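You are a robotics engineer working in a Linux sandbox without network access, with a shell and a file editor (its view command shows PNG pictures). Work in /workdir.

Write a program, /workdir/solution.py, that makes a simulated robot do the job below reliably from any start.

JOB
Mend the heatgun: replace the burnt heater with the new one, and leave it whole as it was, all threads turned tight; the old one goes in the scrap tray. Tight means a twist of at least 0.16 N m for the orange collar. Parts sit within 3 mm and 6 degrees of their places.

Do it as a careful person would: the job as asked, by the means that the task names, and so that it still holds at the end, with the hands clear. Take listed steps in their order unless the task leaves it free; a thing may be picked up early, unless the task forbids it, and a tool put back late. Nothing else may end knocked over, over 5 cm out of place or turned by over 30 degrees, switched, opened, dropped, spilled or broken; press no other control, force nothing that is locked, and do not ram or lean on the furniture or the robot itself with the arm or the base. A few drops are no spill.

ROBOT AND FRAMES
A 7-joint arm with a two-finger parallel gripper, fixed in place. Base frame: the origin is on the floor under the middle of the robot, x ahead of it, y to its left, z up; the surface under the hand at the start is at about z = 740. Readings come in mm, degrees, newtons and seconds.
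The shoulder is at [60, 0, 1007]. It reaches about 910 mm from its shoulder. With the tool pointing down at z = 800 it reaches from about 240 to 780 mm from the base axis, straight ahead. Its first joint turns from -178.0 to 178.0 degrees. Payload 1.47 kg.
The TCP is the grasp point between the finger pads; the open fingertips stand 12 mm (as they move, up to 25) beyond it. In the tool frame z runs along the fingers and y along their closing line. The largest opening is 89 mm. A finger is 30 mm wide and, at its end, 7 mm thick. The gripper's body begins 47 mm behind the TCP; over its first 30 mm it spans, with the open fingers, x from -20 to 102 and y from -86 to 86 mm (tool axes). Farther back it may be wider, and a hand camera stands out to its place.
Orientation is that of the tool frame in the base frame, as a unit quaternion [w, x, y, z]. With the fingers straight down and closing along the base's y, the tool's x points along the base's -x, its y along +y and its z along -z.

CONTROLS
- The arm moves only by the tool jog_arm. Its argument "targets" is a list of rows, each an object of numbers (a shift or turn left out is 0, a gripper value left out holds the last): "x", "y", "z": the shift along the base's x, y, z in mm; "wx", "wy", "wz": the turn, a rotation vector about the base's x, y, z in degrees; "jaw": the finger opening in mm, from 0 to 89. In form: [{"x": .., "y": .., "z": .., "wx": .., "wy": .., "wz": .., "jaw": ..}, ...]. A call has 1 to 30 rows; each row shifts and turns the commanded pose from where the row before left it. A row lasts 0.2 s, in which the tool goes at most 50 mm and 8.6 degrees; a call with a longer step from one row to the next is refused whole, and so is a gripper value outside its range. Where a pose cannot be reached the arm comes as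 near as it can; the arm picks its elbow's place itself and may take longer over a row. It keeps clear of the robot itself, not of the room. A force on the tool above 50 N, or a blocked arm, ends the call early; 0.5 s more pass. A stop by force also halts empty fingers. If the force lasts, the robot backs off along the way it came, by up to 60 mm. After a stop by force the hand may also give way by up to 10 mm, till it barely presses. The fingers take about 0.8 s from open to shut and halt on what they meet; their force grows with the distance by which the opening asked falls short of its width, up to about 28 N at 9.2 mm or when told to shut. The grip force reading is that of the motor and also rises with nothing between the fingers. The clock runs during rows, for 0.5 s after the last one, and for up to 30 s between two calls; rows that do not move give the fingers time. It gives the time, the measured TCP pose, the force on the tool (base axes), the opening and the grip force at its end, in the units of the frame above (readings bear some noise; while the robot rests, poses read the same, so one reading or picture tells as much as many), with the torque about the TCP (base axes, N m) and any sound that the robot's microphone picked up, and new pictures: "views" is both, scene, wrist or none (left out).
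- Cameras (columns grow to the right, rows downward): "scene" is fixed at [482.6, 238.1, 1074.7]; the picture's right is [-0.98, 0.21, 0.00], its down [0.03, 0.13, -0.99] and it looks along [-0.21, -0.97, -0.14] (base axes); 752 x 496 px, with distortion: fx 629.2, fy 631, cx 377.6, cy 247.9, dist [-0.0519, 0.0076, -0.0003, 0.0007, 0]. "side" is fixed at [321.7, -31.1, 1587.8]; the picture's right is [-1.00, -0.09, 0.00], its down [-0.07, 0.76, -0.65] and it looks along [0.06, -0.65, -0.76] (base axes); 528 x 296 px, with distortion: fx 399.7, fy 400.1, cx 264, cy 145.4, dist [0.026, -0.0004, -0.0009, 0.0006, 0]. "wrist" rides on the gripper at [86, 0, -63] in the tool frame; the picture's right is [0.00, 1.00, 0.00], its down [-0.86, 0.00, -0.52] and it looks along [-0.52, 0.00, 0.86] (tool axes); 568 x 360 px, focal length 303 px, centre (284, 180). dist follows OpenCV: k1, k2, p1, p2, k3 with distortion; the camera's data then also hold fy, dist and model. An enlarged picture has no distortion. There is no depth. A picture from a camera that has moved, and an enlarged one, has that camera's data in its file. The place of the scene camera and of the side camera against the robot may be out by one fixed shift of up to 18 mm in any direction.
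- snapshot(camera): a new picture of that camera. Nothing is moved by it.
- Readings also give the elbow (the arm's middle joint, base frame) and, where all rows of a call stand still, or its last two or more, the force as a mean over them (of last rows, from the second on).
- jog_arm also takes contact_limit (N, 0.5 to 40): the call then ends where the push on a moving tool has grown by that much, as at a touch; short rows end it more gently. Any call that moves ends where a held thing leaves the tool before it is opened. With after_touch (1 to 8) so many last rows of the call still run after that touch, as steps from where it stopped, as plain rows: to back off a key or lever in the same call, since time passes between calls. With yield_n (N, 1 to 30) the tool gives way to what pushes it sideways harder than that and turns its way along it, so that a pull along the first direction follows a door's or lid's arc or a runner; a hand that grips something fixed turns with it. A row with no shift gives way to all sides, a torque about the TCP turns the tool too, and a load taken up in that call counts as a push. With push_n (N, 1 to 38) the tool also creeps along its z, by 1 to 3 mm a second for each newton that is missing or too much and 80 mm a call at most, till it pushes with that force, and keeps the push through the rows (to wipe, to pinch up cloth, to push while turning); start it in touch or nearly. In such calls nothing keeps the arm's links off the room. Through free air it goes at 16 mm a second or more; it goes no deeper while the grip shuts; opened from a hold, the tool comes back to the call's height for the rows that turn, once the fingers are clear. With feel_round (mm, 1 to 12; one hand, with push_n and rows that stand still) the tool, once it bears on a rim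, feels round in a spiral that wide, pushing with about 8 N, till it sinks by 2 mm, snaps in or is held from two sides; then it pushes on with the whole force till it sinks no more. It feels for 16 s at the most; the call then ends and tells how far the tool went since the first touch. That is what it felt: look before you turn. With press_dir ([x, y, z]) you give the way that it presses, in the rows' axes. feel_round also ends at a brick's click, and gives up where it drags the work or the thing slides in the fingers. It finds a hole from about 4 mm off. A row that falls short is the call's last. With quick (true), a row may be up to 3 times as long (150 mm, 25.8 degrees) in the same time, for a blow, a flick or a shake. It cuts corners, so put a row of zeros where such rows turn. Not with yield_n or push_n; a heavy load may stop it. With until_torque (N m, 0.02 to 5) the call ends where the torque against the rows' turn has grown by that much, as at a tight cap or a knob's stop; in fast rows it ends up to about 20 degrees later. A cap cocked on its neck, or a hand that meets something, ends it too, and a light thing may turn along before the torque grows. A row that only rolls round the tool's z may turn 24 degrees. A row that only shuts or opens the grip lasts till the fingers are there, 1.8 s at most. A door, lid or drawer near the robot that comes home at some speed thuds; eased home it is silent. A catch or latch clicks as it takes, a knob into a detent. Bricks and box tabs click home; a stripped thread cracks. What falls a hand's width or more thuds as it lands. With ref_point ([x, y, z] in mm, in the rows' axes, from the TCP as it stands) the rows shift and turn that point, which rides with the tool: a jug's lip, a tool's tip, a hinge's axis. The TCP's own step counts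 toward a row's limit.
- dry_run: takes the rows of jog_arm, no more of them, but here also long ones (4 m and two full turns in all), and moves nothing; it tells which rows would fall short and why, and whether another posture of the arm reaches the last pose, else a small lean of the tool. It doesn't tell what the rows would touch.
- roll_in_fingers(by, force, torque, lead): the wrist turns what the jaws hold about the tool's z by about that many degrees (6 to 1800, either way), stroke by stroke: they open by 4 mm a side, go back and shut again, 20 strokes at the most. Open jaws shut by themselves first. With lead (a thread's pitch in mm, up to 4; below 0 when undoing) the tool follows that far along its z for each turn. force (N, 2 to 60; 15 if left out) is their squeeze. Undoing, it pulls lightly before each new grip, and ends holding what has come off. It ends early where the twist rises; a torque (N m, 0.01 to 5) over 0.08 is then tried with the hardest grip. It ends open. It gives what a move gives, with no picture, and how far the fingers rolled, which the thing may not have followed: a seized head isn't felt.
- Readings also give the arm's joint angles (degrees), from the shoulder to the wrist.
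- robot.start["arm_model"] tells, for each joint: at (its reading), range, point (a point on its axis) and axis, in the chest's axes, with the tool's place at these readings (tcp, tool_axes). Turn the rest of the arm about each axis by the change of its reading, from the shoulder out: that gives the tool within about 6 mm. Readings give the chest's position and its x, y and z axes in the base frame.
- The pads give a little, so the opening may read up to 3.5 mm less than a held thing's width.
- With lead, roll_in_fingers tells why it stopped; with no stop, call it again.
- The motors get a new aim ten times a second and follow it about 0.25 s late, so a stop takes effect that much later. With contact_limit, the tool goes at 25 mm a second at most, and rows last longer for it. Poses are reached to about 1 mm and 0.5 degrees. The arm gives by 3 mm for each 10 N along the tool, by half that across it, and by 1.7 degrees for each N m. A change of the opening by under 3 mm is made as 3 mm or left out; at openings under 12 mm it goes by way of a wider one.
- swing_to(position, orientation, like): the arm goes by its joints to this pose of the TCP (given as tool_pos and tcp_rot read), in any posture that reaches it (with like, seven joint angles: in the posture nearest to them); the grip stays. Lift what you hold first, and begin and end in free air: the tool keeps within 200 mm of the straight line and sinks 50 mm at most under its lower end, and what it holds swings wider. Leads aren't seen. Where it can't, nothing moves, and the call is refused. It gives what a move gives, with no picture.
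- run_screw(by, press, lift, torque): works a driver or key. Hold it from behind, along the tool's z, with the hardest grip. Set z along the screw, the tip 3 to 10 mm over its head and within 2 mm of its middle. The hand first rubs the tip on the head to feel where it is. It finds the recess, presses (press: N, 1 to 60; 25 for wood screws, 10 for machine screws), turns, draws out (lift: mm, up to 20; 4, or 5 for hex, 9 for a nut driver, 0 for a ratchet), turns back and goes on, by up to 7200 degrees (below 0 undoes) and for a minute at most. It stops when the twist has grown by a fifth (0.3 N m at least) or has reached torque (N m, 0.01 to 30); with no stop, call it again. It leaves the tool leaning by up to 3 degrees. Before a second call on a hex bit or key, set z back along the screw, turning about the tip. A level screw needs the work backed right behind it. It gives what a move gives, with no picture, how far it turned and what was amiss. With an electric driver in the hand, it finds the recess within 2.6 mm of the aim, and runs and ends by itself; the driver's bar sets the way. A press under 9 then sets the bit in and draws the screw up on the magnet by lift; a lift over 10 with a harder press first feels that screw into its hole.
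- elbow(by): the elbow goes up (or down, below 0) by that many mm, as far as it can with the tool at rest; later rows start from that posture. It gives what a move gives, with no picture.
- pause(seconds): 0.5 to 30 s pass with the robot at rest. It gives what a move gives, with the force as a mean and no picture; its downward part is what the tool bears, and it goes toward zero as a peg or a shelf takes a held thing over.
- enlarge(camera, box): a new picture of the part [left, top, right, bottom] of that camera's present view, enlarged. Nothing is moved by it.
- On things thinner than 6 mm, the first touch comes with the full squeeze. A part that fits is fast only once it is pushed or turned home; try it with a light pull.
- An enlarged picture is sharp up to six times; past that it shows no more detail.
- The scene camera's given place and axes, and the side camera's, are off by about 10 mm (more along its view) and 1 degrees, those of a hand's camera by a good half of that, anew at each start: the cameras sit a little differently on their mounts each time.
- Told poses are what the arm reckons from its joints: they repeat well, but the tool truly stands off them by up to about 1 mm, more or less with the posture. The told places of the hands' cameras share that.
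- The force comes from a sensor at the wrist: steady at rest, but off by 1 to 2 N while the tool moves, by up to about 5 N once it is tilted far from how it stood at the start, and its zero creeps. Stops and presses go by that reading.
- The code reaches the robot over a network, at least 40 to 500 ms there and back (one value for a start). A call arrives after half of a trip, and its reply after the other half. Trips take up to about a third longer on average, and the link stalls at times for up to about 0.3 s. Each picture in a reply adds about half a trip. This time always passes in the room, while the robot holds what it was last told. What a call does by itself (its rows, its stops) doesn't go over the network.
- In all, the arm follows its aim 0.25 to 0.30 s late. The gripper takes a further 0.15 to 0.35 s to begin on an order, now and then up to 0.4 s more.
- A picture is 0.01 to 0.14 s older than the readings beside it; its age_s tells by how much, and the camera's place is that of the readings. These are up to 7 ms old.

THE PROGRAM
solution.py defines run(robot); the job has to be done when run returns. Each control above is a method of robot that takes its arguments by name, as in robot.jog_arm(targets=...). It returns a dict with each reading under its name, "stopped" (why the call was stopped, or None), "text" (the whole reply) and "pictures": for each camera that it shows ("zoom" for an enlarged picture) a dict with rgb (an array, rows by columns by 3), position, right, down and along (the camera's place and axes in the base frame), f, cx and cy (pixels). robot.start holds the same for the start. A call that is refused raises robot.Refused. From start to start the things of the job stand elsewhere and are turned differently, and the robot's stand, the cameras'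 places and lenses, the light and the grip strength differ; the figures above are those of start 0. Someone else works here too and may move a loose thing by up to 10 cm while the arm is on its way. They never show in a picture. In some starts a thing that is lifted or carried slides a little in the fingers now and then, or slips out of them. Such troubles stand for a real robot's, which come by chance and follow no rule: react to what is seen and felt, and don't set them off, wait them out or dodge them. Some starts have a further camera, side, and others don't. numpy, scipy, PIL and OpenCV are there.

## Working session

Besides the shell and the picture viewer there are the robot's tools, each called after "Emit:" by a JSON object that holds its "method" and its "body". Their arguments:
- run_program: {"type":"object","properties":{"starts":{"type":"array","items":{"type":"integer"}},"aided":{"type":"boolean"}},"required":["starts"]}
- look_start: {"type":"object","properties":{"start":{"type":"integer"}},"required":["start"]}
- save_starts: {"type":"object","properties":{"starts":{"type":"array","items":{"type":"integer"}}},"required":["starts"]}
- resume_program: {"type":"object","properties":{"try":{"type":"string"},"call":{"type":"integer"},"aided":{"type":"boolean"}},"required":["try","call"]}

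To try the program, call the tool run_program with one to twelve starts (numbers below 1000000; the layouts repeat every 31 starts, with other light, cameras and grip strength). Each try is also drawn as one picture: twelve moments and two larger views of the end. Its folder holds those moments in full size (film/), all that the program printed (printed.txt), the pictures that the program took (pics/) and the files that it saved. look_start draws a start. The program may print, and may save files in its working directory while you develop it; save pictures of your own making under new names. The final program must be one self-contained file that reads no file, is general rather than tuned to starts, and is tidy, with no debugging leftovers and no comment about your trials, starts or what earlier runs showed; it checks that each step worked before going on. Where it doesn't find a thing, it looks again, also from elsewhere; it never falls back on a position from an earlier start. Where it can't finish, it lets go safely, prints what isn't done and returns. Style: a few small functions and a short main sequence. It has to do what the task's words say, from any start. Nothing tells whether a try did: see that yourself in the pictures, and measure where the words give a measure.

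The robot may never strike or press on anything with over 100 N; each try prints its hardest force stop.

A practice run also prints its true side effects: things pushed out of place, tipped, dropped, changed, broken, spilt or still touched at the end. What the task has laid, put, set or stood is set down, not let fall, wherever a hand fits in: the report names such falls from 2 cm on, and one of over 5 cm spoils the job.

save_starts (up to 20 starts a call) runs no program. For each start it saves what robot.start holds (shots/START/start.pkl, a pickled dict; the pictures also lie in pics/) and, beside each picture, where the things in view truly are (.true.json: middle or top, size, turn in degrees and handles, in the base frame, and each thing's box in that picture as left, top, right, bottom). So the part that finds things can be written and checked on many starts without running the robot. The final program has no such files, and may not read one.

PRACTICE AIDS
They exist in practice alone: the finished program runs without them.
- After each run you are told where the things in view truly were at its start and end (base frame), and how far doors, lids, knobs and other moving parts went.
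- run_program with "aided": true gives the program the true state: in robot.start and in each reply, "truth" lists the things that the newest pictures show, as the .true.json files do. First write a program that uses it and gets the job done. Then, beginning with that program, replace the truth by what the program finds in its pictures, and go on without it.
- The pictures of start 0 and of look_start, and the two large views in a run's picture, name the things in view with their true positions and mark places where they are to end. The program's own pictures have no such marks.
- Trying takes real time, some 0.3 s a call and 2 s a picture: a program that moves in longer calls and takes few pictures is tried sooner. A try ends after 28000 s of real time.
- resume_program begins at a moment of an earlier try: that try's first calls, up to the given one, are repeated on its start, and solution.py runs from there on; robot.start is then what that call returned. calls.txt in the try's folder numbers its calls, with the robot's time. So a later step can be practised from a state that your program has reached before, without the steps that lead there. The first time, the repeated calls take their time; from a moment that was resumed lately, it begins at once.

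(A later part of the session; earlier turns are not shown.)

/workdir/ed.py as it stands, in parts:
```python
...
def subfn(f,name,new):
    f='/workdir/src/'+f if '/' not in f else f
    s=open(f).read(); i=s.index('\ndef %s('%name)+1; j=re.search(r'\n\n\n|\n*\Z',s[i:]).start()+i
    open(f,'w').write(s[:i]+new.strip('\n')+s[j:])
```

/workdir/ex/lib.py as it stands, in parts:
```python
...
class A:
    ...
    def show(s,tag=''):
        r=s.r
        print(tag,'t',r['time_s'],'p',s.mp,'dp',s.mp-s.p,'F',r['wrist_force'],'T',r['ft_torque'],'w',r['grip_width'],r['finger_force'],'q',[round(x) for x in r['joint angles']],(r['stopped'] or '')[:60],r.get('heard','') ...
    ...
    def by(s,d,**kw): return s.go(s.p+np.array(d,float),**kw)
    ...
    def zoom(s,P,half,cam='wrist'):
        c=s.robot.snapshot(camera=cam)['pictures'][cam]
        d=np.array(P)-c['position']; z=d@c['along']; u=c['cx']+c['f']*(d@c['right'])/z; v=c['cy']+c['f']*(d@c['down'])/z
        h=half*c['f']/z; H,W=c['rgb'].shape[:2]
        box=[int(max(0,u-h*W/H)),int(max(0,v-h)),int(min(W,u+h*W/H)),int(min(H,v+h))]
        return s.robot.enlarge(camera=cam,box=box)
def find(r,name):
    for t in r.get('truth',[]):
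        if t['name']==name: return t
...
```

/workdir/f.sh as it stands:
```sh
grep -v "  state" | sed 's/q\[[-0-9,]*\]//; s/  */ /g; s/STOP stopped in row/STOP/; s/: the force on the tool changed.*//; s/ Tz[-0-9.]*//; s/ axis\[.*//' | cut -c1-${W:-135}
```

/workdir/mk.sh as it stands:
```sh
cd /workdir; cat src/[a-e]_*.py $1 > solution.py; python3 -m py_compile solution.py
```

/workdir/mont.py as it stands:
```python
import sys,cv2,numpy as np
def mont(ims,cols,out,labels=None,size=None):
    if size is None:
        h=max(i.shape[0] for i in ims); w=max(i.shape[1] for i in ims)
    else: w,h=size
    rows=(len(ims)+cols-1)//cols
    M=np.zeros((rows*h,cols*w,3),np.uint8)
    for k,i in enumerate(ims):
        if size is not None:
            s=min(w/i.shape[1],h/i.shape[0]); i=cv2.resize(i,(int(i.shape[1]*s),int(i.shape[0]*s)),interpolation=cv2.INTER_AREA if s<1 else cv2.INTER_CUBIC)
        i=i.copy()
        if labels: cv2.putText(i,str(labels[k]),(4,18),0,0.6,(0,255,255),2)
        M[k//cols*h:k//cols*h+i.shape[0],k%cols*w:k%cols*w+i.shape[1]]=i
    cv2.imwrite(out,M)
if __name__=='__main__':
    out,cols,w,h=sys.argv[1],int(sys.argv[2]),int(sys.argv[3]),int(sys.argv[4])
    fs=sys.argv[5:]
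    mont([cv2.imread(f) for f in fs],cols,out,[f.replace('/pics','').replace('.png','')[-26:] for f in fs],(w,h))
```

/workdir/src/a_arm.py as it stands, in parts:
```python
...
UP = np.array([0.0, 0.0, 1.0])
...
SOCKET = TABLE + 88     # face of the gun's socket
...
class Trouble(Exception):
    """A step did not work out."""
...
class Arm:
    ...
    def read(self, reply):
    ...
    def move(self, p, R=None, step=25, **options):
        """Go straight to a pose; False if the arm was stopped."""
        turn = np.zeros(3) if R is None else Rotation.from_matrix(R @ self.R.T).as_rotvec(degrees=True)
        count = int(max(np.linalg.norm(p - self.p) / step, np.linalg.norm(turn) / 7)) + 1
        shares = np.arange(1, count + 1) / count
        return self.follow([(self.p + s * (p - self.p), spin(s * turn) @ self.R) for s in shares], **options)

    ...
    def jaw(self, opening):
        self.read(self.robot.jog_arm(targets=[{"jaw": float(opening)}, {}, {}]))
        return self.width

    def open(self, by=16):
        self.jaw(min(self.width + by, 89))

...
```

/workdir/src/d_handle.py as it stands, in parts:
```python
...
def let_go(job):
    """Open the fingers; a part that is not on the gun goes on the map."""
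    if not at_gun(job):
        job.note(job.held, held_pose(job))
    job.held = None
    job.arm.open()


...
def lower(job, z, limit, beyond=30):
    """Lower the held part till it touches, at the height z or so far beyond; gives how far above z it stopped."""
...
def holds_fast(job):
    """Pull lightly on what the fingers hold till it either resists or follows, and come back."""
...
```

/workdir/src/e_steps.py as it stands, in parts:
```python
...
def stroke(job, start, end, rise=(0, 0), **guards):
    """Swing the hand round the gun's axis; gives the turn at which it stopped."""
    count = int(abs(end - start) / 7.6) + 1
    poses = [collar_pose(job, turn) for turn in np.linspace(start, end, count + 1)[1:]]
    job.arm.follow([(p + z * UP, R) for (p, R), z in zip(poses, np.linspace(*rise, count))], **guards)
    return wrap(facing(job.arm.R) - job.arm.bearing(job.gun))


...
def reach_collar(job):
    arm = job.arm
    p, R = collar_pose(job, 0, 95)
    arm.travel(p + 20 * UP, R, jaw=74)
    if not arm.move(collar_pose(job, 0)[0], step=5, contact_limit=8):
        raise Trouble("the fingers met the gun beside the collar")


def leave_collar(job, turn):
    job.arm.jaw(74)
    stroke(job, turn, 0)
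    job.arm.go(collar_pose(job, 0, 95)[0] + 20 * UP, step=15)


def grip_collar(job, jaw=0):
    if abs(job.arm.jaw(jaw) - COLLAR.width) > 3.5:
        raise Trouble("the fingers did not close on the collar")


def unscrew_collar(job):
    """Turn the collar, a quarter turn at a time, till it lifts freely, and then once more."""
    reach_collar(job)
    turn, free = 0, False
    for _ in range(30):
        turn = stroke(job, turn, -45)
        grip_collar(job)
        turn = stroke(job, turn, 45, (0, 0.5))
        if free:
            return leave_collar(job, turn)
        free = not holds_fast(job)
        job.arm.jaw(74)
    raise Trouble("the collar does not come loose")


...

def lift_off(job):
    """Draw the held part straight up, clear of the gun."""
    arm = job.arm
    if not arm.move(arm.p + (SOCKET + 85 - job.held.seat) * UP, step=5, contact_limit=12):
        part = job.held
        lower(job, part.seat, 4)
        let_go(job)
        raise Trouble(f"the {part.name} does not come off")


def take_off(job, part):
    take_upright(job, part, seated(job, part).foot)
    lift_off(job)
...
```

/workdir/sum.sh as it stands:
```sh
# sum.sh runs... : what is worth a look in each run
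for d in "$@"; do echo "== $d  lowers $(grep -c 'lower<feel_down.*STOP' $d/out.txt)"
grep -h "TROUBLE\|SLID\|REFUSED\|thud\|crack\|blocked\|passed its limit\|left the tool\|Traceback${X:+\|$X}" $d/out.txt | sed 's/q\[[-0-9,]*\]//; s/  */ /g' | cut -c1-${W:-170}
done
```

```bash
cd /workdir && ls ex; cat ex/lib.py | head -60; grep -c REFUSED runs/030_start2011/out.txt runs/030_start1024/out.txt; sed -n '132,137p' runs/030_start2011/calls.txt | cut -c1-150;  sed -n '130,134p' runs/030_start1024/calls.txt | cut -c1-150; for s in 1024 2011; do grep -B28 "does not come off" runs/030_start$s/out.txt | head -12 | sed 's/q\[[-0-9,]*\]//; s/  */ /g' | cut -c1-140; done
```

```text
brk.py
d1.py
e1.py
e2.py
e3.py
e4.py
e5.py
e6.py
e7.py
e8.py
fr.py
h.py
inj.py
lib.py
p1.py
p2.py
import numpy as np, cv2
from scipy.spatial.transform import Rotation as Rot
np.set_printoptions(precision=2,suppress=True,linewidth=160)
def rz(a): return Rot.from_euler('z',a,degrees=True).as_matrix()
def aim(head,tilt=0.,roll=0.):
    """tool leaning toward heading by tilt, camera on the far/upper side"""
    return rz(head)@Rot.from_euler('y',-tilt,degrees=True).as_matrix()@np.diag([1.,-1,-1])@rz(roll)
def qmat(q): return Rot.from_quat([q[1],q[2],q[3],q[0]]).as_matrix()
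def matq(R):
    q=Rot.from_matrix(R).as_quat(); return [float(q[3]),float(q[0]),float(q[1]),float(q[2])]
class A:
    def __init__(s,robot):
        s.robot=robot; s.take(robot.start,True)
    def take(s,r,sync=False):
        s.r=r; s.mp=np.array(r['tool_pos']); s.mR=qmat(r['tcp_rot'])
        if sync or r['stopped']: s.p,s.R=s.mp.copy(),s.mR.copy()
        return r
    def show(s,tag=''):
        r=s.r
        print(tag,'t',r['time_s'],'p',s.mp,'dp',s.mp-s.p,'F',r['wrist_force'],'T',r['ft_torque'],'w',r['grip_width'],r['finger_force'],'q',[round(x) for x in r['joint angles']],(r['stopped'] or '')[:60],r.get('heard',''))
    def rows(s,p,R,v=40,w=8):
        d=p-s.p; rv=Rot.from_matrix(R@s.R.T).as_rotvec(degrees=True)
        n=max(1,int(np.ceil(max(np.linalg.norm(d)/v,np.linalg.norm(rv)/w))))
        c=np.round(np.outer(np.arange(n+1)/n,np.r_[d,rv]),1)
        return [dict(zip(('x','y','z','wx','wy','wz'),map(float,np.round(x,1)))) for x in np.diff(c,axis=0)]
    def go(s,p=None,R=None,v=40,w=8,tag='go',jaw=None,still=0,**kw):
        p=s.p if p is None else np.array(p,float); R=s.R if R is None else R
        rows=s.rows(p,R,v,w)+[{} for _ in range(still)]
        if jaw is not None: rows[0]['jaw']=jaw
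        s.p,s.R=p,R
        for i in range(0,len(rows),30):
            r=s.take(s.robot.jog_arm(targets=rows[i:i+30],**kw))
            if r['stopped']: break
        s.show(tag); return r
    def by(s,d,**kw): return s.go(s.p+np.array(d,float),**kw)
    def jaw(s,w,**kw):
        r=s.take(s.robot.jog_arm(targets=[{'jaw':w},{},{}],**kw)); s.show('jaw'); return r
    def swing(s,p,R,like=None):
        kw={} if like is None else {'like':[float(x) for x in like]}
        r=s.take(s.robot.swing_to(position=[float(x) for x in p],orientation=matq(R),**kw))
        if not r['stopped']: s.p,s.R=np.array(p,float),R
        s.show('swing'); return r
    def zoom(s,P,half,cam='wrist'):
        c=s.robot.snapshot(camera=cam)['pictures'][cam]
        d=np.array(P)-c['position']; z=d@c['along']; u=c['cx']+c['f']*(d@c['right'])/z; v=c['cy']+c['f']*(d@c['down'])/z
        h=half*c['f']/z; H,W=c['rgb'].shape[:2]
        box=[int(max(0,u-h*W/H)),int(max(0,v-h)),int(min(W,u+h*W/H)),int(min(H,v+h))]
        return s.robot.enlarge(camera=cam,box=box)
def find(r,name):
    for t in r.get('truth',[]):
        if t['name']==name: return t
def stroke(a,g,by,dz=0,w=7.5,tag='stroke',**kw):
    n=int(np.ceil(abs(by)/w)); rows=[]; p=a.p.copy()
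    for i in range(n):
        p2=g+rz(by*(i+1)/n)@(a.p-g)+[0,0,dz*(i+1)/n]; d=np.round(p2-p,1); p=p+d
        rows.append(dict(x=float(d[0]),y=float(d[1]),z=float(d[2]),wz=by/n))
    a.p=p; a.R=rz(by)@a.R
    r=a.take(a.robot.jog_arm(targets=rows,**kw)); a.show(tag); return r
def tr(a,*names):
    for t in a.r.get('truth',[]):
runs/030_start2011/out.txt:1
runs/030_start1024/out.txt:0
132 255.9 s jog_arm
133 259.9 s jog_arm
134 262.2 s jog_arm
135 265.1 s jog_arm
136 266.6 s jog_arm
137 268.4 s jog_arm
130 260.4 s jog_arm
131 261.3 s jog_arm
132 263.2 s jog_arm
133 264.8 s jog_arm
134 265.9 s jog_arm
 #109 212s holds_fast<unscrew_collar p[ 372.9 -576.2 841.6] F[-2.9 1.4 -8.8] Tz-0.06 w56.9 
 #110 213s holds_fast<unscrew_collar p[ 372.9 -576.2 841.5] F[-3.9 3.1 -5. ] Tz-0.12 w56.9 
 #111 216s jaw<unscrew_collar p[ 372.6 -576.2 840. ] F[-0.7 0.5 0.3] Tz-0.04 w73.9 
 #112 220s stroke<unscrew_collar p[ 382.9 -571. 841.4] F[0.3 0.5 0.3] Tz-0.03 w73.9 
 #113 223s jaw<grip_collar p[ 382.8 -571. 841.2] F[-0.1 1.3 0.3] Tz0.03 w56.9 
 #114 227s stroke<unscrew_collar p[ 373. -576.2 840.9] F[-0.2 0.5 0.1] Tz-0.09 w56.9 
 #115 228s holds_fast<unscrew_collar p[ 373.5 -576.1 845.4] F[-1. 0.5 0.2] Tz-0.04 w56.9 
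 #116 229s holds_fast<unscrew_collar p[ 373.4 -576. 842.2] F[-0.6 0.4 -0.3] Tz-0.08 w56.9 
 #117 230s jaw<unscrew_collar p[ 373.2 -576.3 842.2] F[-0.8 0.8 -0.1] Tz-0.08 w73.9 
 #118 234s stroke<unscrew_collar p[ 383.3 -570.9 841.5] F[0.8 1.1 0.4] Tz-0.07 w73.9 
 #119 236s jaw<grip_collar p[ 382.9 -570.5 841.3] F[-0.2 3.3 0.1] Tz-0.02 w56.9 
 #120 239s stroke<unscrew_collar p[ 377.2 -577.4 843. ] F[ 5.1 -2.5 1.7] Tz-0.60 w57.1 
 #111 214s stroke<unscrew_collar p[ 621.6 -193.5 842.5] F[2.3 1.5 0.9] Tz-0.13 w57.1 
 #112 215s holds_fast<unscrew_collar p[ 621.6 -193.5 842.5] F[ 4. 1.2 -4.3] Tz-0.08 w57.1 
 #113 216s holds_fast<unscrew_collar p[ 621.6 -193.5 842.5] F[2.8 1.9 0.9] Tz-0.10 w57.1 
 #114 218s jaw<unscrew_collar p[ 621. -193.9 842.3] F[0.2 0.5 0.8] Tz-0.08 w74.3 
 #115 221s stroke<unscrew_collar p[ 624.7 -184.1 841.8] F[2.6 0.5 1.6] Tz-0.33 w74.3 
 #116 224s jaw<grip_collar p[ 624.9 -183.8 841.8] F[2.7 1. 1.2] Tz-0.38 w57.1 
 #117 227s stroke<unscrew_collar p[ 621.9 -193.2 841.6] F[3.3 1.4 1.3] Tz-0.11 w56.7 
 #118 229s holds_fast<unscrew_collar p[ 621.7 -193. 846.1] F[0. 0.9 0.6] Tz-0.14 w56.7 
 #119 230s holds_fast<unscrew_collar p[ 621.8 -193.3 842.3] F[1.7 1. 0.7] Tz-0.13 w56.7 
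 #120 232s jaw<unscrew_collar p[ 621.8 -193.3 842.3] F[0.3 0.9 0.8] Tz-0.13 w73.9 
 #121 235s stroke<unscrew_collar p[ 624.1 -183.3 841.4] F[2.5 0.4 1.2] Tz-0.34 w73.9 
 #122 237s jaw<grip_collar p[ 624.4 -183.1 841.9] F[2.6 0.9 1.1] Tz-0.38 w56.7 
```

```bash
cd /workdir && cp solution.py /tmp/solution_prev.py; cat > ex/p3.py <<'E'

def run(robot):
    a=A(robot); a.show('start'); G=np.array([a.p[0],a.p[1],860.])
    def t(): 
        for n in ('orange collar','steel barrel','brown sleeve','blue spacer'):
            x=find(a.r,n)
            if x: print('     ',n,np.array(x['centre'])-[G[0],G[1],0],x['tilt'])
    r=a.by([0,0,85],v=5,contact_limit=12,views='both',tag='lift'); t()
    print(r['text'][:600])
    a.zoom(G+[0,0,20],70,'scene')
    for i in range(10):
        a.by([0,0,2],views='scene',tag='up'); t()
    a.zoom(G+[0,0,20],70,'scene')
E
cat ex/lib.py ex/p3.py > solution.py
```

```text
(no output)
```

Emit:
{"method": "resume_program", "body": {"try": "030_start2011", "call": 134, "aided": true}}

```text
start 2011: the program ran to its end; ended at 278 s after 15 calls; force stops 0; side effects: gun barrel is still touched; picture: runs/031_start2011/film.png
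truly, at the start (base frame, mm): steel barrel middle [628.0, -190.0, 878.0], turned -90.0 degrees; heater middle [560.0, -75.0, 753.0], turned -66.0 degrees; orange collar middle [628.0, -190.0, 829.0], turned -90.0 degrees; gun scrap top [780.0, -305.0, 744.0], turned 70.0 degrees
truly, at the end (base frame, mm): brown sleeve middle [629.0, -190.0, 859.0], turned -90.0 degrees; steel barrel middle [629.0, -190.0, 904.0], turned -95.0 degrees; heater middle [560.0, -75.0, 753.0], turned -66.0 degrees; orange collar middle [628.0, -190.0, 855.0], turned 82.0 degrees; burnt heater middle [628.0, -190.0, 856.0], turned -90.0 degrees; gun scrap top [780.0, -305.0, 744.0], turned 70.0 degrees; scrap tray middle [780.0, -305.0, 755.0], turned 70.0 degrees; leaflet middle [979.0, -289.0, 873.0], turned -92.0 degrees
 by as much as was asked; the commanded pose now lies on the row's line, as far along as the tool got
up t 267.0 p [ 627.8 -189.8  921.1] dp [ 0.5 -0.3 -1.9] F [-0.9, 0.1, -3.3] T [-0.05, 0.03, -0.02] w 37.2 27.7 q [-16, 20, -3, 101, 2, 49, -1]  
      orange collar [  0.2  -0.3 835. ] 0
      steel barrel [  1.2  -0.3 884. ] 0
up t 268.1 p [ 628.2 -190.2  925.9] dp [ 0.9 -0.7  0.9] F [0.0, 0.1, -0.5] T [-0.02, 0.01, -0.03] w 37.2 27.3 q [-16, 20, -3, 101, 2, 49, -1]  
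      orange collar [  0.2  -0.3 840. ] 0
      steel barrel [  1.2  -0.3 889. ] 0
up t 269.2 p [ 628.1 -190.   927.3] dp [ 0.8 -0.5  0.3] F [0.0, 0.2, -0.5] T [-0.03, 0.01, -0.03] w 37.2 27.6 q [-16, 20, -3, 101, 2, 50, -1]  
      orange collar [  0.2  -0.3 841. ] 0
      steel barrel [  1.2  -0.3 891. ] 0
up t 270.3 p [ 628.2 -189.9  929.1] dp [ 0.9 -0.4  0.1] F [0.0, 0.2, -0.3] T [-0.04, 0.02, -0.02] w 37.2 27.7 q [-16, 20, -3, 101, 2, 50, -1]  
      orange collar [  0.2  -0.3 843. ] 0
      steel barrel [  1.2  -0.3 892. ] 0
up t 271.4 p [ 628.2 -189.7  930.8] dp [ 0.9 -0.2 -0.2] F [0.1, 0.2, -0.3] T [-0.02, 0.02, -0.02] w 37.2 27.5 q [-16, 19, -3, 101, 2, 50, -1]  
      orange collar [  0.2  -0.3 845. ] 0
      steel barrel [  1.2  -0.3 894. ] 0
up t 272.5 p [ 627.8 -190.   933.2] dp [ 0.5 -0.5  0.2] F [0.1, 0.6, -0.3] T [-0.09, 0.02, -0.03] w 37.2 27.9 q [-16, 19, -3, 101, 2, 50, -1]  
      orange collar [  0.2  -0.3 847. ] 0
      steel barrel [  1.2  -0.3 897. ] 0
up t 273.6 p [ 627.9 -189.8  935.5] dp [ 0.6 -0.3  0.5] F [-0.3, 0.2, -0.5] T [-0.03, -0.03, -0.02] w 37.2 27.9 q [-16, 19, -3, 100, 1, 51, -1]  
      orange collar [  0.2  -0.3 849. ] 0
      steel barrel [  1.2  -0.3 899. ] 0
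up t 274.7 p [ 627.8 -189.9  937. ] dp [ 0.5 -0.4  0. ] F [-0.3, 0.4, -0.5] T [-0.05, -0.04, -0.02] w 37.2 28.6 q [-16, 19, -3, 100, 1, 51, -1]  
      orange collar [  0.2  -0.3 851. ] 0
      steel barrel [  1.2  -0.3 900. ] 0
      brown sleeve [  1.2  -0.3 859. ] 0
up t 275.8 p [ 627.7 -189.6  939.2] dp [ 0.4 -0.1  0.2] F [-0.1, -0.1, -0.6] T [0.0, -0.01, -0.02] w 37.2 28.0 q [-16, 19, -3, 100, 1, 51, -1]  
      orange collar [  0.2  -0.3 853. ] 0
      steel barrel [  1.2  -0.3 903. ] 0
      brown sleeve [  1.2  -0.3 859. ] 0
up t 276.9 p [ 627.9 -189.7  941.3] dp [ 0.6 -0.2  0.3] F [0.0, 0.4, -0.5] T [-0.05, 0.0, -0.03] w 37.2 28.3 q [-16, 19, -3, 100, 1, 52, -1]  
      orange collar [  0.2  -0.3 855. ] 0
      steel barrel [  1.2  -0.3 905. ] 0
      brown sleeve [  1.2  -0.3 859. ] 0
```

```bash
cd /workdir && head -14 runs/031_start2011/printed.txt | cut -c1-420; ls runs/031_start2011/pics | head -30 | tr '\n' ' '; grep -h "lift_off<take_off" runs/02[678]*/out.txt runs/030*/out.txt | grep "w3[678]" | sed 's/q\[[-0-9,]*\]//; s/  */ /g' | cut -c1-120 | grep -c STOP
```

```text
start t 262.2 p [ 627.8 -189.7  888.3] dp [0. 0. 0.] F [-0.1, 0.0, 0.5] T [0.02, -0.02, -0.01] w 37.6 28.3 q [-16, 22, -3, 104, 2, 43, -1]  
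lift t 265.0 p [ 627.3 -189.5  921. ] dp [0. 0. 0.] F [0.4, 0.2, -1.5] T [-0.06, 0.0, -0.02] w 37.2 27.5 q [-16, 20, -3, 102, 2, 48, -1] stopped in row 10: the force on the tool changed by as much  
      orange collar [  0.2  -0.3 835. ] 0
      steel barrel [  0.2  -0.3 884. ] 0
time_s: 265.0
tool_pos: [627.3, -189.5, 921.0]
tcp_rot: [0.013, 0.984, -0.158, 0.085]
wrist_force: [0.4, 0.2, -1.5]
ft_torque: [-0.06, 0.0, -0.02]
grip_width: 37.2
finger_force: 27.5
joint angles: [-16.0, 19.8, -2.8, 101.9, 1.5, 48.4, -1.2]
elbow: [202.2, -44.1, 1265.0]
joints allow a turn about the tool's z of: [210.0, -210.0]
167_scene.json 167_scene.png 167_wrist.json 167_wrist.png 168_scene.json 168_scene.png 169_zoom.json 169_zoom.png 170_scene.json 170_scene.png 171_scene.json 171_scene.png 172_scene.json 172_scene.png 173_scene.json 173_scene.png 174_scene.json 174_scene.png 175_scene.json 175_scene.png 176_scene.json 176_scene.png 177_scene.json 177_scene.png 178_scene.json 178_scene.png 179_scene.json 179_scene.png 180_scene.json 180_scene.png 2
```

```bash
cd /workdir && cat > ex/p3.py <<'E'

def run(robot):
    a=A(robot); a.show=lambda tag='':None; G=np.array([a.p[0],a.p[1],860.]); z0=a.p[2]
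    def t(tag): 
        o=[]
        for n in ('orange collar','steel barrel'):
            x=find(a.r,n)
            if x: o.append('%s t%s a%s'%(np.array(x['centre'])-[round(G[0]),round(G[1]),0],x['tilt'],x.get('turn',x.get('turned'))))
        print(tag,'cmd %.1f z %.1f'%(a.p[2]-z0,a.mp[2]-z0),a.r['wrist_force'],a.r['ft_torque'],*o,(a.r['stopped'] or '')[:20],a.r.get('heard') or '')
    for i in range(12):
        a.by([0,0,2],views='scene'); t('up')
E
cat ex/lib.py ex/p3.py > solution.py
```

```text
(no output)
```

Emit:
{"method": "resume_program", "body": {"try": "030_start2011", "call": 134, "aided": true}}

```text
start 2011: the program ran to its end; ended at 276 s after 12 calls; force stops 0; side effects: gun barrel is still touched; picture: runs/032_start2011/film.png
truly, at the start (base frame, mm): steel barrel middle [628.0, -190.0, 878.0], turned -90.0 degrees; heater middle [560.0, -75.0, 753.0], turned -66.0 degrees; orange collar middle [628.0, -190.0, 829.0], turned -90.0 degrees; gun scrap top [780.0, -305.0, 744.0], turned 70.0 degrees
truly, at the end (base frame, mm): brown sleeve middle [628.0, -190.0, 859.0], turned -90.0 degrees; steel barrel middle [628.0, -190.0, 902.0], turned -91.0 degrees; heater middle [560.0, -75.0, 753.0], turned -66.0 degrees; orange collar middle [627.0, -190.0, 853.0], turned 83.0 degrees; burnt heater middle [628.0, -190.0, 856.0], turned -90.0 degrees; gun scrap top [780.0, -305.0, 744.0], turned 70.0 degrees; scrap tray middle [780.0, -305.0, 755.0], turned 70.0 degrees; leaflet middle [979.0, -289.0, 873.0], turned -92.0 degrees
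up cmd 2.0 z 1.7 [0.0, 0.1, -0.3] [-0.02, 0.01, -0.02] [  0.   0. 835.] t0 aNone [  0.   0. 880.] t0 aNone  
up cmd 4.0 z 3.7 [0.2, 0.4, -0.3] [-0.05, 0.04, -0.02] [  0.   0. 835.] t0 aNone [  0.   0. 882.] t0 aNone  
up cmd 6.0 z 5.6 [-0.2, 0.3, -0.4] [-0.03, -0.03, -0.02] [  0.   0. 835.] t0 aNone [  0.   0. 884.] t0 aNone  
up cmd 8.0 z 8.3 [0.0, 0.2, -0.5] [-0.03, 0.01, -0.02] [  0.   0. 837.] t0 aNone [  1.   0. 886.] t0 aNone  
up cmd 10.0 z 9.9 [-0.2, 0.2, -0.4] [-0.04, -0.03, -0.02] [  0.   0. 838.] t0 aNone [  0.   0. 888.] t0 aNone  
up cmd 12.0 z 12.2 [-0.2, 0.3, -0.3] [-0.05, -0.02, -0.02] [  0.   0. 841.] t0 aNone [  0.   0. 890.] t0 aNone  
up cmd 14.0 z 14.2 [-0.2, 0.3, -0.2] [-0.05, -0.03, -0.01] [  0.   0. 843.] t0 aNone [  0.   0. 892.] t0 aNone  
up cmd 16.0 z 15.7 [-0.2, 0.0, -0.3] [0.0, -0.02, -0.02] [  0.   0. 844.] t0 aNone [  0.   0. 894.] t0 aNone  
up cmd 18.0 z 18.2 [0.0, 0.1, -0.3] [-0.02, 0.01, -0.02] [  0.   0. 847.] t0 aNone [  0.   0. 896.] t0 aNone  
up cmd 20.0 z 20.1 [0.0, 0.1, -0.7] [-0.02, -0.01, -0.02] [  0.   0. 849.] t0 aNone [  0.   0. 898.] t0 aNone  
up cmd 22.0 z 21.7 [0.1, 0.0, -0.4] [0.0, 0.02, -0.01] [  0.   0. 850.] t0 aNone [  0.   0. 900.] t0 aNone  
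up cmd 24.0 z 24.1 [0.0, 0.2, -0.3] [-0.03, 0.02, -0.03] [ -1.   0. 853.] t0 aNone [  0.   0. 902.] t0 aNone
```

Emit:
{"method": "resume_program", "body": {"try": "030_start1024", "call": 132, "aided": true}}

```text
start 1024: the program ran to its end; ended at 275 s after 12 calls; force stops 0; side effects: gun barrel is still touched; picture: runs/033_start1024/film.png
truly, at the start (base frame, mm): steel barrel middle [380.0, -578.0, 878.0], turned -135.0 degrees; heater middle [260.0, -794.0, 753.0], turned 26.0 degrees; orange collar middle [380.0, -578.0, 829.0], turned -135.0 degrees; gun scrap top [168.0, -625.0, 744.0], turned -144.0 degrees; scrap tray middle [168.0, -625.0, 755.0], turned -144.0 degrees
truly, at the end (base frame, mm): brown sleeve middle [381.0, -579.0, 859.0], turned -135.0 degrees; steel barrel middle [381.0, -579.0, 903.0], turned -136.0 degrees; heater middle [260.0, -794.0, 753.0], turned 26.0 degrees; orange collar middle [381.0, -579.0, 853.0], turned -46.0 degrees; burnt heater middle [381.0, -579.0, 856.0], turned -135.0 degrees; gun scrap top [168.0, -625.0, 744.0], turned -144.0 degrees; leaflet middle [601.0, -681.0, 873.0], turned -152.0 degrees; scrap tray middle [168.0, -625.0, 755.0], turned -144.0 degrees
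up cmd 2.0 z 2.0 [-0.8, 0.3, -0.1] [-0.04, -0.12, 0.01] [  0.   0. 835.] t0 aNone [  1.  -1. 880.] t0 aNone  
up cmd 4.0 z 4.0 [-0.7, 0.3, -0.2] [-0.04, -0.11, 0.01] [  0.   0. 835.] t0 aNone [  1.  -1. 882.] t0 aNone  
up cmd 6.0 z 5.9 [-0.6, 0.9, -0.2] [-0.13, -0.1, 0.0] [  0.   0. 835.] t0 aNone [  1.  -1. 884.] t0 aNone  
up cmd 8.0 z 6.1 [-0.7, 0.6, -2.6] [-0.1, -0.13, 0.01] [  0.   0. 835.] t0 aNone [  1.   0. 884.] t0 aNone  
up cmd 10.0 z 10.8 [-0.4, 0.5, -0.5] [-0.08, -0.07, 0.0] [  1.  -1. 840.] t0 aNone [  1.  -1. 889.] t0 aNone  
up cmd 12.0 z 12.1 [-0.6, 0.7, -0.2] [-0.09, -0.09, 0.0] [  0.  -1. 841.] t0 aNone [  1.  -1. 890.] t0 aNone  
up cmd 14.0 z 13.9 [-0.4, 0.5, -0.4] [-0.07, -0.06, 0.0] [  0.  -1. 843.] t0 aNone [  1.  -1. 892.] t0 aNone  
up cmd 16.0 z 16.3 [-0.6, 0.6, -0.1] [-0.07, -0.09, 0.01] [  0.  -1. 845.] t0 aNone [  1.  -1. 895.] t0 aNone  
up cmd 18.0 z 18.2 [-0.6, 0.5, -0.3] [-0.07, -0.09, 0.01] [  0.   0. 847.] t0 aNone [  1.  -1. 896.] t0 aNone  
up cmd 20.0 z 20.7 [-0.7, 0.8, -0.6] [-0.11, -0.1, 0.01] [  1.  -1. 849.] t0 aNone [  1.  -1. 899.] t0 aNone  
up cmd 22.0 z 22.2 [-0.5, 0.7, -0.2] [-0.09, -0.08, 0.01] [  1.  -1. 851.] t0 aNone [  1.  -1. 900.] t0 aNone  
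up cmd 24.0 z 24.3 [-0.8, 0.7, -0.3] [-0.09, -0.12, 0.01] [  1.  -1. 853.] t0 aNone [  1.  -1. 902.] t0 aNone
```

```bash
cd /workdir && python3 - <<'E'
import sys; sys.path.insert(0,'/workdir'); from ed import *
subfn('e_steps.py','unscrew_collar','''
def unscrew_collar(job):
    """Turn the collar, a quarter turn at a time, till it lifts freely."""
    reach_collar(job)
    turn = 0
    for _ in range(30):
        turn = stroke(job, turn, -45)
        grip_collar(job)
        if not holds_fast(job):
            return leave_collar(job, turn)
        turn = stroke(job, turn, 45, (0, 0.5))
        job.arm.jaw(74)
    raise Trouble("the collar does not come loose")
''')
subfn('e_steps.py','lift_off','''
def lift_off(job):
    """Ease the held part loose in small steps, so that it does not wedge, and draw it up clear of the gun."""
    arm, part = job.arm, job.held
    top = arm.p + (SOCKET + 85 - part.seat) * UP
    for _ in range(7):
        arm.move(arm.p + 2 * UP)
    if not arm.move(top, step=5, contact_limit=8):
        lower(job, part.seat, 4)
        let_go(job)
        raise Trouble(f"the {part.name} does not come off")
''')
E
cat > t24.py <<'E'
import re,glob,numpy as np,sys
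for d in sorted(sum([glob.glob(a) for a in sys.argv[1:]],[])):
    t=open(d+'/out.txt').read()
    f=[np.array(m[2].split(),float) for m in re.finditer(r'resting_pose new heater s(\S+) foot\[(.*?)\]',t) if float(m[1])>.27]
    la=[np.array(m[1].split(),float) for m in re.finditer(r'look_again .*? moved\[(.*?)\]',t)]
    if len(f)>1:
        print(d[5:],'%.0f'%np.linalg.norm(f[1]-f[0]),'%.0f'%max(np.linalg.norm(x) for x in la),end=' | ')
E
python3 t24.py 'runs/02[5678]*' 'runs/030*'
```

```text
025_start0 0 2 | 026_start0 0 2 | 026_start7 0 2 | 026_start8 244 2 | 027_start1 0 6 | 027_start10 0 1 | 027_start11 0 1 | 027_start12 1 2 | 027_start2 1 1 | 027_start9 0 2 | 028_start13 0 1 | 028_start14 0 1 | 028_start15 1 2 | 028_start16 0 1 | 028_start17 0 1 | 028_start18 0 1 | 028_start19 0 1 | 028_start20 0 1 | 028_start21 0 1 | 028_start22 0 1 | 028_start23 0 1 | 028_start24 0 1 | 030_start1003 1 1 | 030_start1010 0 2 | 030_start1017 0 2 | 030_start1024 1 1 | 030_start2000 0 2 | 030_start2005 1 1 | 030_start2011 0 1 | 030_start2018 1 1 | 030_start34 1 1 | 030_start50 0 1 | 030_start61 0 2 | 030_start81 0 1 | 
```

```bash
cd /workdir && cat ex/inj.py; sh mk.sh ex/h.py
```

```text
# ======== injected mishaps (development only), chosen by the heater's start position
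_PLAN=__PLAN__
_I=dict(todo=None,count={})
def _todo(job):
    if _I['todo'] is None:
        c=np.array([t for t in job.robot.start['truth'] if t['name']=='heater'][0]['centre'][:2]) if any(t['name']=='heater' for t in job.robot.start['truth']) else np.array(_S['truth']['heater']['centre'][:2])
        _I['todo']=[list(p) for xy,ps in _PLAN if np.linalg.norm(c-xy)<4 for p in ps]; _log('PLAN',_I['todo'])
    return _I['todo']
def _due(kind,job,name):
    if job is None or job.bare is None: return None
    for p in _todo(job):
        if p[0]==kind and name.startswith(p[1]):
            p[2]-=1
            if p[2]==0: _log('INJECT',p); return p
_go=Arm.go
def _drop(job,loud):
    a=job.arm; a.robot.jog_arm(targets=[{'jaw':float(a.width+25)}]); a.read(a.robot.jog_arm(targets=[{},{},{},{},{'jaw':float(job.held.jaw)},{},{},{},{},{},{}]))
    if loud: raise Trouble('the part slipped out of the fingers')
def go(self,p,R=None,**k):
    _go(self,p,R,**k); job=_S['job']
    if job and job.held:
        fr=_sys._getframe(1).f_code.co_name
        if fr=='rise' and k and _due('rise',job,job.held.name): _drop(job,True)
        if fr=='travel' and 'jaw' in k and _due('arrive',job,job.held.name): _drop(job,False)
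        if fr=='travel' and 'jaw' not in k and _due('high',job,job.held.name): _drop(job,True)
Arm.go=go
_press=press
def press(job,force):
    if _due('press',job,job.held.name): raise Trouble('injected')
    _press(job,force)
_feel=feel_down
def feel_down(job,*a):
    _feel(job,*a)
    if _due('feel',job,job.held.name): raise Trouble('injected')
_find=find
def find(job,part):
    pose=_find(job,part)
    if _due('shift',job,part.name):
        pose=Pose(pose.foot+[35,-35,0],pose.axis); job.places[part.name]=part,pose
    return pose
_find_tray=find_tray
def find_tray(job):
    c=_find_tray(job)
    if _due('tray',job,''): job.tray=(job.tray+[30,-30]).astype(np.float32); c=c+[30,-30,0]
    return c
```

Emit:
{"method": "run_program", "body": {"starts": [1017,1024,2011]}}

```text
start 1017: the program ran to its end; ended at 855 s after 516 calls; force stops 0; side effects: none; picture: runs/034_start1017/film.png
truly, at the start (base frame, mm): steel barrel middle [190.0, 628.0, 878.0], turned 0.0 degrees; heater middle [303.0, 504.0, 753.0], turned 139.0 degrees; orange collar middle [190.0, 628.0, 829.0], turned 0.0 degrees; gun scrap top [499.0, 697.0, 744.0], turned 27.0 degrees
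truly, at the end (base frame, mm): steel barrel middle [190.0, 628.0, 878.0], turned 0.0 degrees; heater middle [190.0, 628.0, 856.0], turned -101.0 degrees; orange collar middle [190.0, 628.0, 829.0], turned 0.0 degrees; burnt heater middle [502.0, 701.0, 757.0], turned -35.0 degrees; gun scrap top [499.0, 698.0, 744.0], turned 27.0 degrees; leaflet middle [161.0, 848.0, 873.0], turned -9.0 degrees
Trouble: the sleeve with the spacer was not found.
The collar is tight: 0.62 N m.
The heatgun is mended.

start 1024: the program ran to its end; ended at 739 s after 430 calls; force stops 0; side effects: none; picture: runs/034_start1024/film.png
truly, at the start (base frame, mm): steel barrel middle [380.0, -578.0, 878.0], turned -135.0 degrees; heater middle [260.0, -794.0, 753.0], turned 26.0 degrees; orange collar middle [380.0, -578.0, 829.0], turned -135.0 degrees; gun scrap top [168.0, -625.0, 744.0], turned -144.0 degrees; scrap tray middle [168.0, -625.0, 755.0], turned -144.0 degrees
truly, at the end (base frame, mm): steel barrel middle [380.0, -579.0, 878.0], turned -136.0 degrees; heater middle [380.0, -578.0, 856.0], turned 97.0 degrees; orange collar middle [380.0, -578.0, 829.0], turned -92.0 degrees; burnt heater middle [172.0, -631.0, 757.0], turned -174.0 degrees; gun scrap top [168.0, -625.0, 744.0], turned -144.0 degrees; scrap tray middle [168.0, -625.0, 755.0], turned -144.0 degrees; leaflet middle [601.0, -681.0, 873.0], turned -152.0 degrees
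The collar is tight: 0.87 N m.
The heatgun is mended.

start 2011: the program ran to its end; ended at 790 s after 441 calls; force stops 0; side effects: none; picture: runs/034_start2011/film.png
truly, at the start (base frame, mm): steel barrel middle [628.0, -190.0, 878.0], turned -90.0 degrees; heater middle [560.0, -75.0, 753.0], turned -66.0 degrees; orange collar middle [628.0, -190.0, 829.0], turned -90.0 degrees; gun scrap top [780.0, -305.0, 744.0], turned 70.0 degrees
truly, at the end (base frame, mm): steel barrel middle [629.0, -190.0, 878.0], turned -85.0 degrees; heater middle [628.0, -190.0, 856.0], turned -177.0 degrees; orange collar middle [628.0, -190.0, 829.0], turned -84.0 degrees; burnt heater middle [768.0, -299.0, 757.0], turned -114.0 degrees; gun scrap top [780.0, -305.0, 744.0], turned 70.0 degrees; scrap tray middle [780.0, -305.0, 755.0], turned 70.0 degrees
The collar is tight: 0.97 N m.
The heatgun is mended.
```

```bash
cd /workdir && sh sum.sh runs/034*; awk '/STEP put the sleeve/{f=1} /STEP tighten/{f=0} f' runs/034_start1017/out.txt | grep -v "^   #" | sh f.sh | head -70; grep "sleeve with" runs/034_start1017/out.txt | head -3 | sh f.sh
```

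```text
== runs/034_start1017  lowers 3
 #287 swing_to REFUSED it found no way there; nothing moved
TROUBLE Trouble the sleeve with the spacer was not found
== runs/034_start1024  lowers 2
== runs/034_start2011  lowers 2
 #270 swing_to REFUSED it found no way there; nothing moved
STEP put the sleeve, the spacer and the barrel back call 332 t 543.0
 fit054 #334 <genexpr> collar s0.00 foot[189.8 628.1 819. ] moved[0. 0. 0.] turn0.0
 fit055 #334 <genexpr> sleeve with the spacer s0.00 foot[189.8 628. 834. ] moved[0. 0. 0.] turn0.0
 fit056 #334 <genexpr> spacer s0.00 foot[189.8 628. 884. ] moved[0. 0. 0.] turn0.0
 fit057 #334 <genexpr> sleeve s0.08 foot[194. 627.4 834. ] moved[ 4.2 -0.7 0. ] turn0.0
 fit058 #334 <genexpr> burnt heater s0.02 foot[195.5 633.7 818. ] moved[5.8 5.7 0. ] turn0.0
 fit059 #334 <genexpr> new heater s0.43 foot[189.8 627.6 818. ] moved[ 0. -0.5 0. ] turn0.0
 outermost ('new heater', array([ 0. , -0.5, -10. ]))
 fit060 #340 resting_pose spacer s0.69 foot[-34.4 457.9 740. ] moved[-0. 0.1 0. ] turn0.0
 fit061 #340 resting_pose sleeve with the spacer s0.22 foot[-36.5 466.4 740. ] moved[-0.9 2.4 0. ] turn0.0
 fit062 #344 resting_pose spacer s0.21 foot[-30.5 463.5 755. ] moved[3.5 3.8 0. ] turn6.0
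 fit063 #344 resting_pose sleeve with the spacer s0.00 foot[-18.7 475.1 740. ] moved[0. 0. 0.] turn0.0
 fit064 #348 resting_pose spacer s0.40 foot[-31. 454.6 755. ] moved[-1. -1.3 0. ] turn1.3
 fit065 #348 resting_pose sleeve with the spacer s0.00 foot[ 10.5 463.4 740. ] moved[0. 0. 0.] turn0.0
 fit066 #352 resting_pose spacer s0.64 foot[-34.2 457.9 740. ] moved[-0. 0.2 0. ] turn0.0
 fit067 #352 resting_pose sleeve with the spacer s0.00 foot[-35.8 472.2 740. ] moved[0. 0. 0.] turn0.0
 fit068 #365 resting_pose spacer s0.56 foot[-36.3 457. 755. ] moved[-1.1 -0.9 0. ] turn0.9
 fit069 #365 resting_pose sleeve with the spacer s0.00 foot[ -8.5 465.7 740. ] moved[0. 0. 0.] turn0.0
 fit070 #369 resting_pose spacer s0.51 foot[-33.6 457.7 740. ] moved[ 0.5 -0. 0. ] turn0.0
 fit071 #369 resting_pose sleeve with the spacer s0.00 foot[ 16.5 454.9 740. ] moved[0. 0. 0.] turn0.0
 fit072 #373 resting_pose spacer s0.69 foot[-34.4 457.8 740. ] moved[0.1 0. 0. ] turn0.0
 fit073 #373 resting_pose sleeve with the spacer s0.21 foot[-36. 467.6 740. ] moved[-1.5 2.1 0. ] turn0.0
TROUBLE Trouble the sleeve with the spacer was not found
STEP put the sleeve, the spacer and the barrel back call 374 t 583.3
 fit074 #377 <genexpr> collar s0.00 foot[190. 628.2 819. ] moved[0.2 0.1 0. ] turn0.0
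 fit075 #377 <genexpr> sleeve with the spacer s0.00 foot[189.8 628. 834. ] moved[0. 0. 0.] turn0.0
 fit076 #377 <genexpr> spacer s0.00 foot[189.8 628. 884. ] moved[0. 0. 0.] turn0.0
 fit077 #377 <genexpr> sleeve s0.07 foot[186.2 632. 834. ] moved[-3.6 4. 0. ] turn0.0
 fit078 #377 <genexpr> burnt heater s0.02 foot[191. 629. 818.] moved[1.3 0.9 0. ] turn0.0
 fit079 #377 <genexpr> new heater s0.44 foot[190. 627.6 818. ] moved[ 0.2 -0.4 0. ] turn0.0
 outermost ('new heater', array([ 0.2, -0.4, -10. ]))
 fit080 #383 resting_pose sleeve s0.45 foot[-100.1 592.8 740. ] moved[ 1.2 -0.4 0. ] turn0.0
 choose 13 ('0.0', array([-100.1, 592.8, 780. ]), 'head 0 lean 10', (48.5,))
 fit081 #386 look_again sleeve s0.55 foot[-100.1 592.9 740. ] moved[-0. 0.1 0. ] turn0.0
 choose 7 ('0.0', array([190.1, 628. , 906. ]), 'head 0 lean 10', (46.4, Pose(foot=array([190. , 627.6, 866. ]), axis=array([0., 0., 1.
 check_hold sleeve 
 fit082 #402 <genexpr> collar s0.00 foot[189.3 628.6 819. ] moved[-0.5 0.6 0. ] turn0.0
 fit083 #402 <genexpr> sleeve with the spacer s0.00 foot[189.8 628. 834. ] moved[0. 0. 0.] turn0.0
 fit084 #402 <genexpr> spacer s0.00 foot[189.8 628. 884. ] moved[0. 0. 0.] turn0.0
 fit085 #402 <genexpr> sleeve s0.51 foot[189.9 626.7 834. ] moved[ 0.1 -1.3 0. ] turn0.0
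 fit086 #402 <genexpr> burnt heater s0.04 foot[192.4 627.5 818. ] moved[ 2.6 -0.5 0. ] turn0.0
 fit087 #402 <genexpr> new heater s0.25 foot[190. 627.9 818. ] moved[ 0.2 -0.2 0. ] turn0.0
 outermost ('sleeve', array([ 0.1, -1.3, 6. ]))
 fit088 #408 resting_pose spacer s0.69 foot[-34.5 457.9 740. ] moved[-0. 0.1 0. ] turn0.0
 fit089 #408 resting_pose sleeve with the spacer s0.22 foot[-37.5 465.8 740. ] moved[-1.7 1.7 0. ] turn0.0
 choose 13 ('0.0', array([-34.5, 457.9, 768.5]), 'head 0 lean 10', (49,))
 fit090 #411 look_again spacer s0.54 foot[-34.3 457.7 740. ] moved[ 0.2 -0.2 0. ] turn0.0
 choose 7 ('0.0', array([189.8, 626.6, 914.4]), 'head -0 lean 10', (45.9, Pose(foot=array([189.9, 626.7, 886. ]), axis=array([0., 0., 1
 check_hold spacer 
 fit091 #428 <genexpr> collar s0.00 foot[189.8 628. 819. ] moved[0. 0. 0.] turn0.0
 fit092 #428 <genexpr> sleeve with the spacer s0.69 foot[189.4 627.9 834. ] moved[-0.4 -0.1 0. ] turn0.0
 outermost ('sleeve with the spacer', array([-0.4, -0.1, 6. ]))
 fit093 #434 resting_pose barrel with the collar s0.65 foot[ -0.6 558.8 740. ] moved[0.3 0.4 0. ] turn0.0
 choose 13 ('0.0', array([ -0.6, 558.8, 800. ]), 'head 0 lean 10', (56,))
 fit094 #437 look_again barrel with the collar s0.53 foot[ -0.5 558.6 740. ] moved[ 0.1 -0.2 0. ] turn0.0
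 choose 7 ('0.0', array([189.4, 627.8, 926.1]), 'head 0 lean 10', (53.2, Pose(foot=array([189.4, 627.9, 866. ]), axis=array([0., 0., 1.
 check_hold barrel with the collar 
 fit095 #453 <genexpr> collar s0.52 foot[189.6 626.9 819. ] moved[-0.1 -1.2 0. ] turn0.0
 outermost ('barrel with the collar', array([0., 0., 0.]))
 fit015 #151 <genexpr> sleeve with the spacer s0.71 foot[189.7 627.9 834. ] moved[-0.1 -0.1 0. ] turn0.0
 outermost ('sleeve with the spacer', array([-0.1, -0.1, 6. ]))
 check_hold sleeve with the spacer 
```

```bash
cd /workdir && awk '/fit015/{f=1} /STEP put the burnt/{f=0} f' runs/034_start1017/out.txt | sh f.sh | head -34; grep "^  choose\|STOP" runs/034_start1017/out.txt | sh f.sh | sed -n '1,22p'; cd runs/034_start1017; python3 ../../mont.py ../../v/m1.png 3 568 360 fit06[01].jpg fit080.jpg map.png
```

```text
 fit015 #151 <genexpr> sleeve with the spacer s0.71 foot[189.7 627.9 834. ] moved[-0.1 -0.1 0. ] turn0.0
 outermost ('sleeve with the spacer', array([-0.1, -0.1, 6. ]))
 #152 271s take_upright<take_off p[190.1 627.6 963. ] F[-0.1 0.3 0.4] w49.7 
 #153 275s take_upright<take_off p[189.9 627.3 876.3] F[-0.2 0. 0. ] w49.1 
 #154 276s settle<take_upright p[189.4 628.1 878.4] F[-0.3 -0.1 0. ] w49.7 
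 #155 277s settle<take_upright p[190. 627.3 876.7] F[0. 0.2 0.2] w49.1 
 #156 278s settle<take_upright p[190.1 629. 877.3] F[-0.1 0.1 0.3] w49.1 
 #157 280s jaw<close_on p[190.2 628.9 877.2] F[-0.1 0.1 0.4] w30.4 
 #158 281s lift_off<take_off p[190.4 629. 879.1] F[-0.2 0. -0.1] w30.4 
 #159 282s lift_off<take_off p[189.4 628.4 880.9] F[-0.1 0.2 0.2] w30.4 
 #160 283s lift_off<take_off p[189.6 628.5 883. ] F[0.1 0.3 0. ] w30.4 
 #161 284s lift_off<take_off p[189.7 628.5 885.1] F[0. 0.3 0. ] w30.4 
 #162 284s lift_off<take_off p[189.6 628.6 887.1] F[0. 0. 0.] w30.4 
 #163 285s lift_off<take_off p[189.7 628.9 889.2] F[-0.1 0.1 -0.3] w30.4 
 #164 286s lift_off<take_off p[189.8 628.8 891. ] F[-0.2 0.3 -0.4] w30.4 
 #165 290s lift_off<take_off p[189.7 628.7 956. ] F[0.1 0. 0.1] w29.9 
 choose 100 ('0.0', array([-34.5, 458.7, 783.2]), 'head 0 lean 10', (45.9, Pose(foot=array([-34.3, 457.8, 740. ]), axis=array([0., 0., 
 #166 292s rise<travel p[ 189.6 628.5 1015.6] F[0.3 0. 0. ] w29.9 
 #167 293s rise<travel p[ 189.7 628.6 1014.9] F[-0.2 0. 0. ] w29.9 
 #168 296s travel<bring p[ -32.4 451.9 1014.8] F[0.1 0. 0.3] w29.9 
 #169 298s travel<bring p[-33.1 452.2 898.2] F[ 0.3 -0.1 0. ] w29.9 
 check_hold sleeve with the spacer 
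 #171 300s bring<set_aside p[-34.4 458.2 828.7] F[-0.1 0.4 0.5] w29.9 
 #172 302s lower<set_down p[-34.3 458.3 793.3] F[0.1 0.1 0.3] w29.9 
 #173 305s lower<set_down p[-34.5 458.3 773.1] F[-0.4 0.1 0.8] w29.9 STOP 12
 #174 307s jaw<open p[-34.5 458.3 773.1] F[-0.3 0.3 0.1] w45.5 
 #175 309s rise<travel p[-34.4 458.2 843.2] F[0. 0. 0.4] w45.5 
 #176 311s rise<travel p[ -34.1 457.8 1014.7] F[ 0. 0. -0.1] w45.2 
 #177 314s travel<outermost p[ 190.2 628.3 1014.4] F[0. 0. 0.1] w45.5 
 #178 315s travel<outermost p[190. 628.2 963.3] F[ 0. -0.2 0.8] w70.5 
 fit016 #179 <genexpr> collar s0.00 foot[189.8 628. 819. ] moved[0. 0. 0.] turn0.0
 fit017 #179 <genexpr> sleeve with the spacer s0.00 foot[189.8 628. 834. ] moved[0. 0. 0.] turn0.0
 fit018 #179 <genexpr> spacer s0.00 foot[189.8 628. 884. ] moved[0. 0. 0.] turn0.0
 fit019 #179 <genexpr> sleeve s0.53 foot[189.6 628.4 834. ] moved[-0.2 0.3 0. ] turn0.0
 choose 100 ('0.0', array([ -0.7, 558.7, 800.1]), 'head 0 lean 10', (53.2, Pose(foot=array([ -0.6, 557.6, 740. ]), axis=array([0., 0., 
 #145 260s lower<set_down p[ -0.8 559.1 799.9] F[0. 0.1 0.8] w37.2 STOP 8
 choose 100 ('0.0', array([-34.5, 458.7, 783.2]), 'head 0 lean 10', (45.9, Pose(foot=array([-34.3, 457.8, 740. ]), axis=array([0., 0., 
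 #173 305s lower<set_down p[-34.5 458.3 773.1] F[-0.4 0.1 0.8] w29.9 STOP 12
 choose 100 ('0.0', array([-100.4, 594.1, 779.5]), 'head 0 lean 10', (46.4, Pose(foot=array([-100.5, 594.3, 740. ]), axis=array([0., 0.
 #198 348s lower<set_down p[-100.1 594.7 780.7] F[0. 0.2 0.5] w30.4 STOP 8
 choose 100 ('-6.2', array([500.8, 699.7, 778.8]), 'head -0 lean 60', (37.6, Pose(foot=array([518.9, 728.1, 750.5]), axis=array([-0.4, 
 #239 408s lower<set_down p[500.1 700.9 778.4] F[-0.4 -0.3 0.8] w21.6 STOP 9
 choose 384 ('1.2', array([298.8, 507.7, 767.5]), 'head 74 lean 0', (40, 22))
 choose 23 ('0.0', array([150.4, 437.2, 767.2]), 'head -0 lean 0', (37.6, Pose(foot=array([141.8, 395.8, 757. ]), axis=array([ 0.2, 1. 
 #271 459s lower<set_down p[150.3 437.3 773. ] F[ 0.2 0.3 -0.3] w21.6 STOP 5
 choose 2 ('0.0', array([152.2, 443.7, 771.6]), 'head 0 lean -28', (40, 22))
 choose 7 ('0.0', array([185.9, 609.6, 872.8]), 'head 0 lean 68', (38.1, Pose(foot=array([189.8, 628. , 828. ]), axis=array([0., 0., 1.
 #297 498s lower<plug_in p[185.7 609.4 869.9] F[-0.5 0.3 -0.1] w22.1 STOP 6
 choose 13 ('0.0', array([-100.1, 592.8, 780. ]), 'head 0 lean 10', (48.5,))
 choose 7 ('0.0', array([190.1, 628. , 906. ]), 'head 0 lean 10', (46.4, Pose(foot=array([190. , 627.6, 866. ]), axis=array([0., 0., 1.
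 #399 625s lower<feel_down p[190.2 629.2 875.4] F[0. 1.1 1.1] w30.4 STOP 9
 choose 13 ('0.0', array([-34.5, 457.9, 768.5]), 'head 0 lean 10', (49,))
 choose 7 ('0.0', array([189.8, 626.6, 914.4]), 'head -0 lean 10', (45.9, Pose(foot=array([189.9, 626.7, 886. ]), axis=array([0., 0., 1
 #425 663s lower<feel_down p[189.1 627.9 912.7] F[-0.2 0.2 0.6] w29.9 STOP 5
 choose 13 ('0.0', array([ -0.6, 558.8, 800. ]), 'head 0 lean 10', (56,))
 choose 7 ('0.0', array([189.4, 627.8, 926.1]), 'head 0 lean 10', (53.2, Pose(foot=array([189.4, 627.9, 866. ]), axis=array([0., 0., 1.
```

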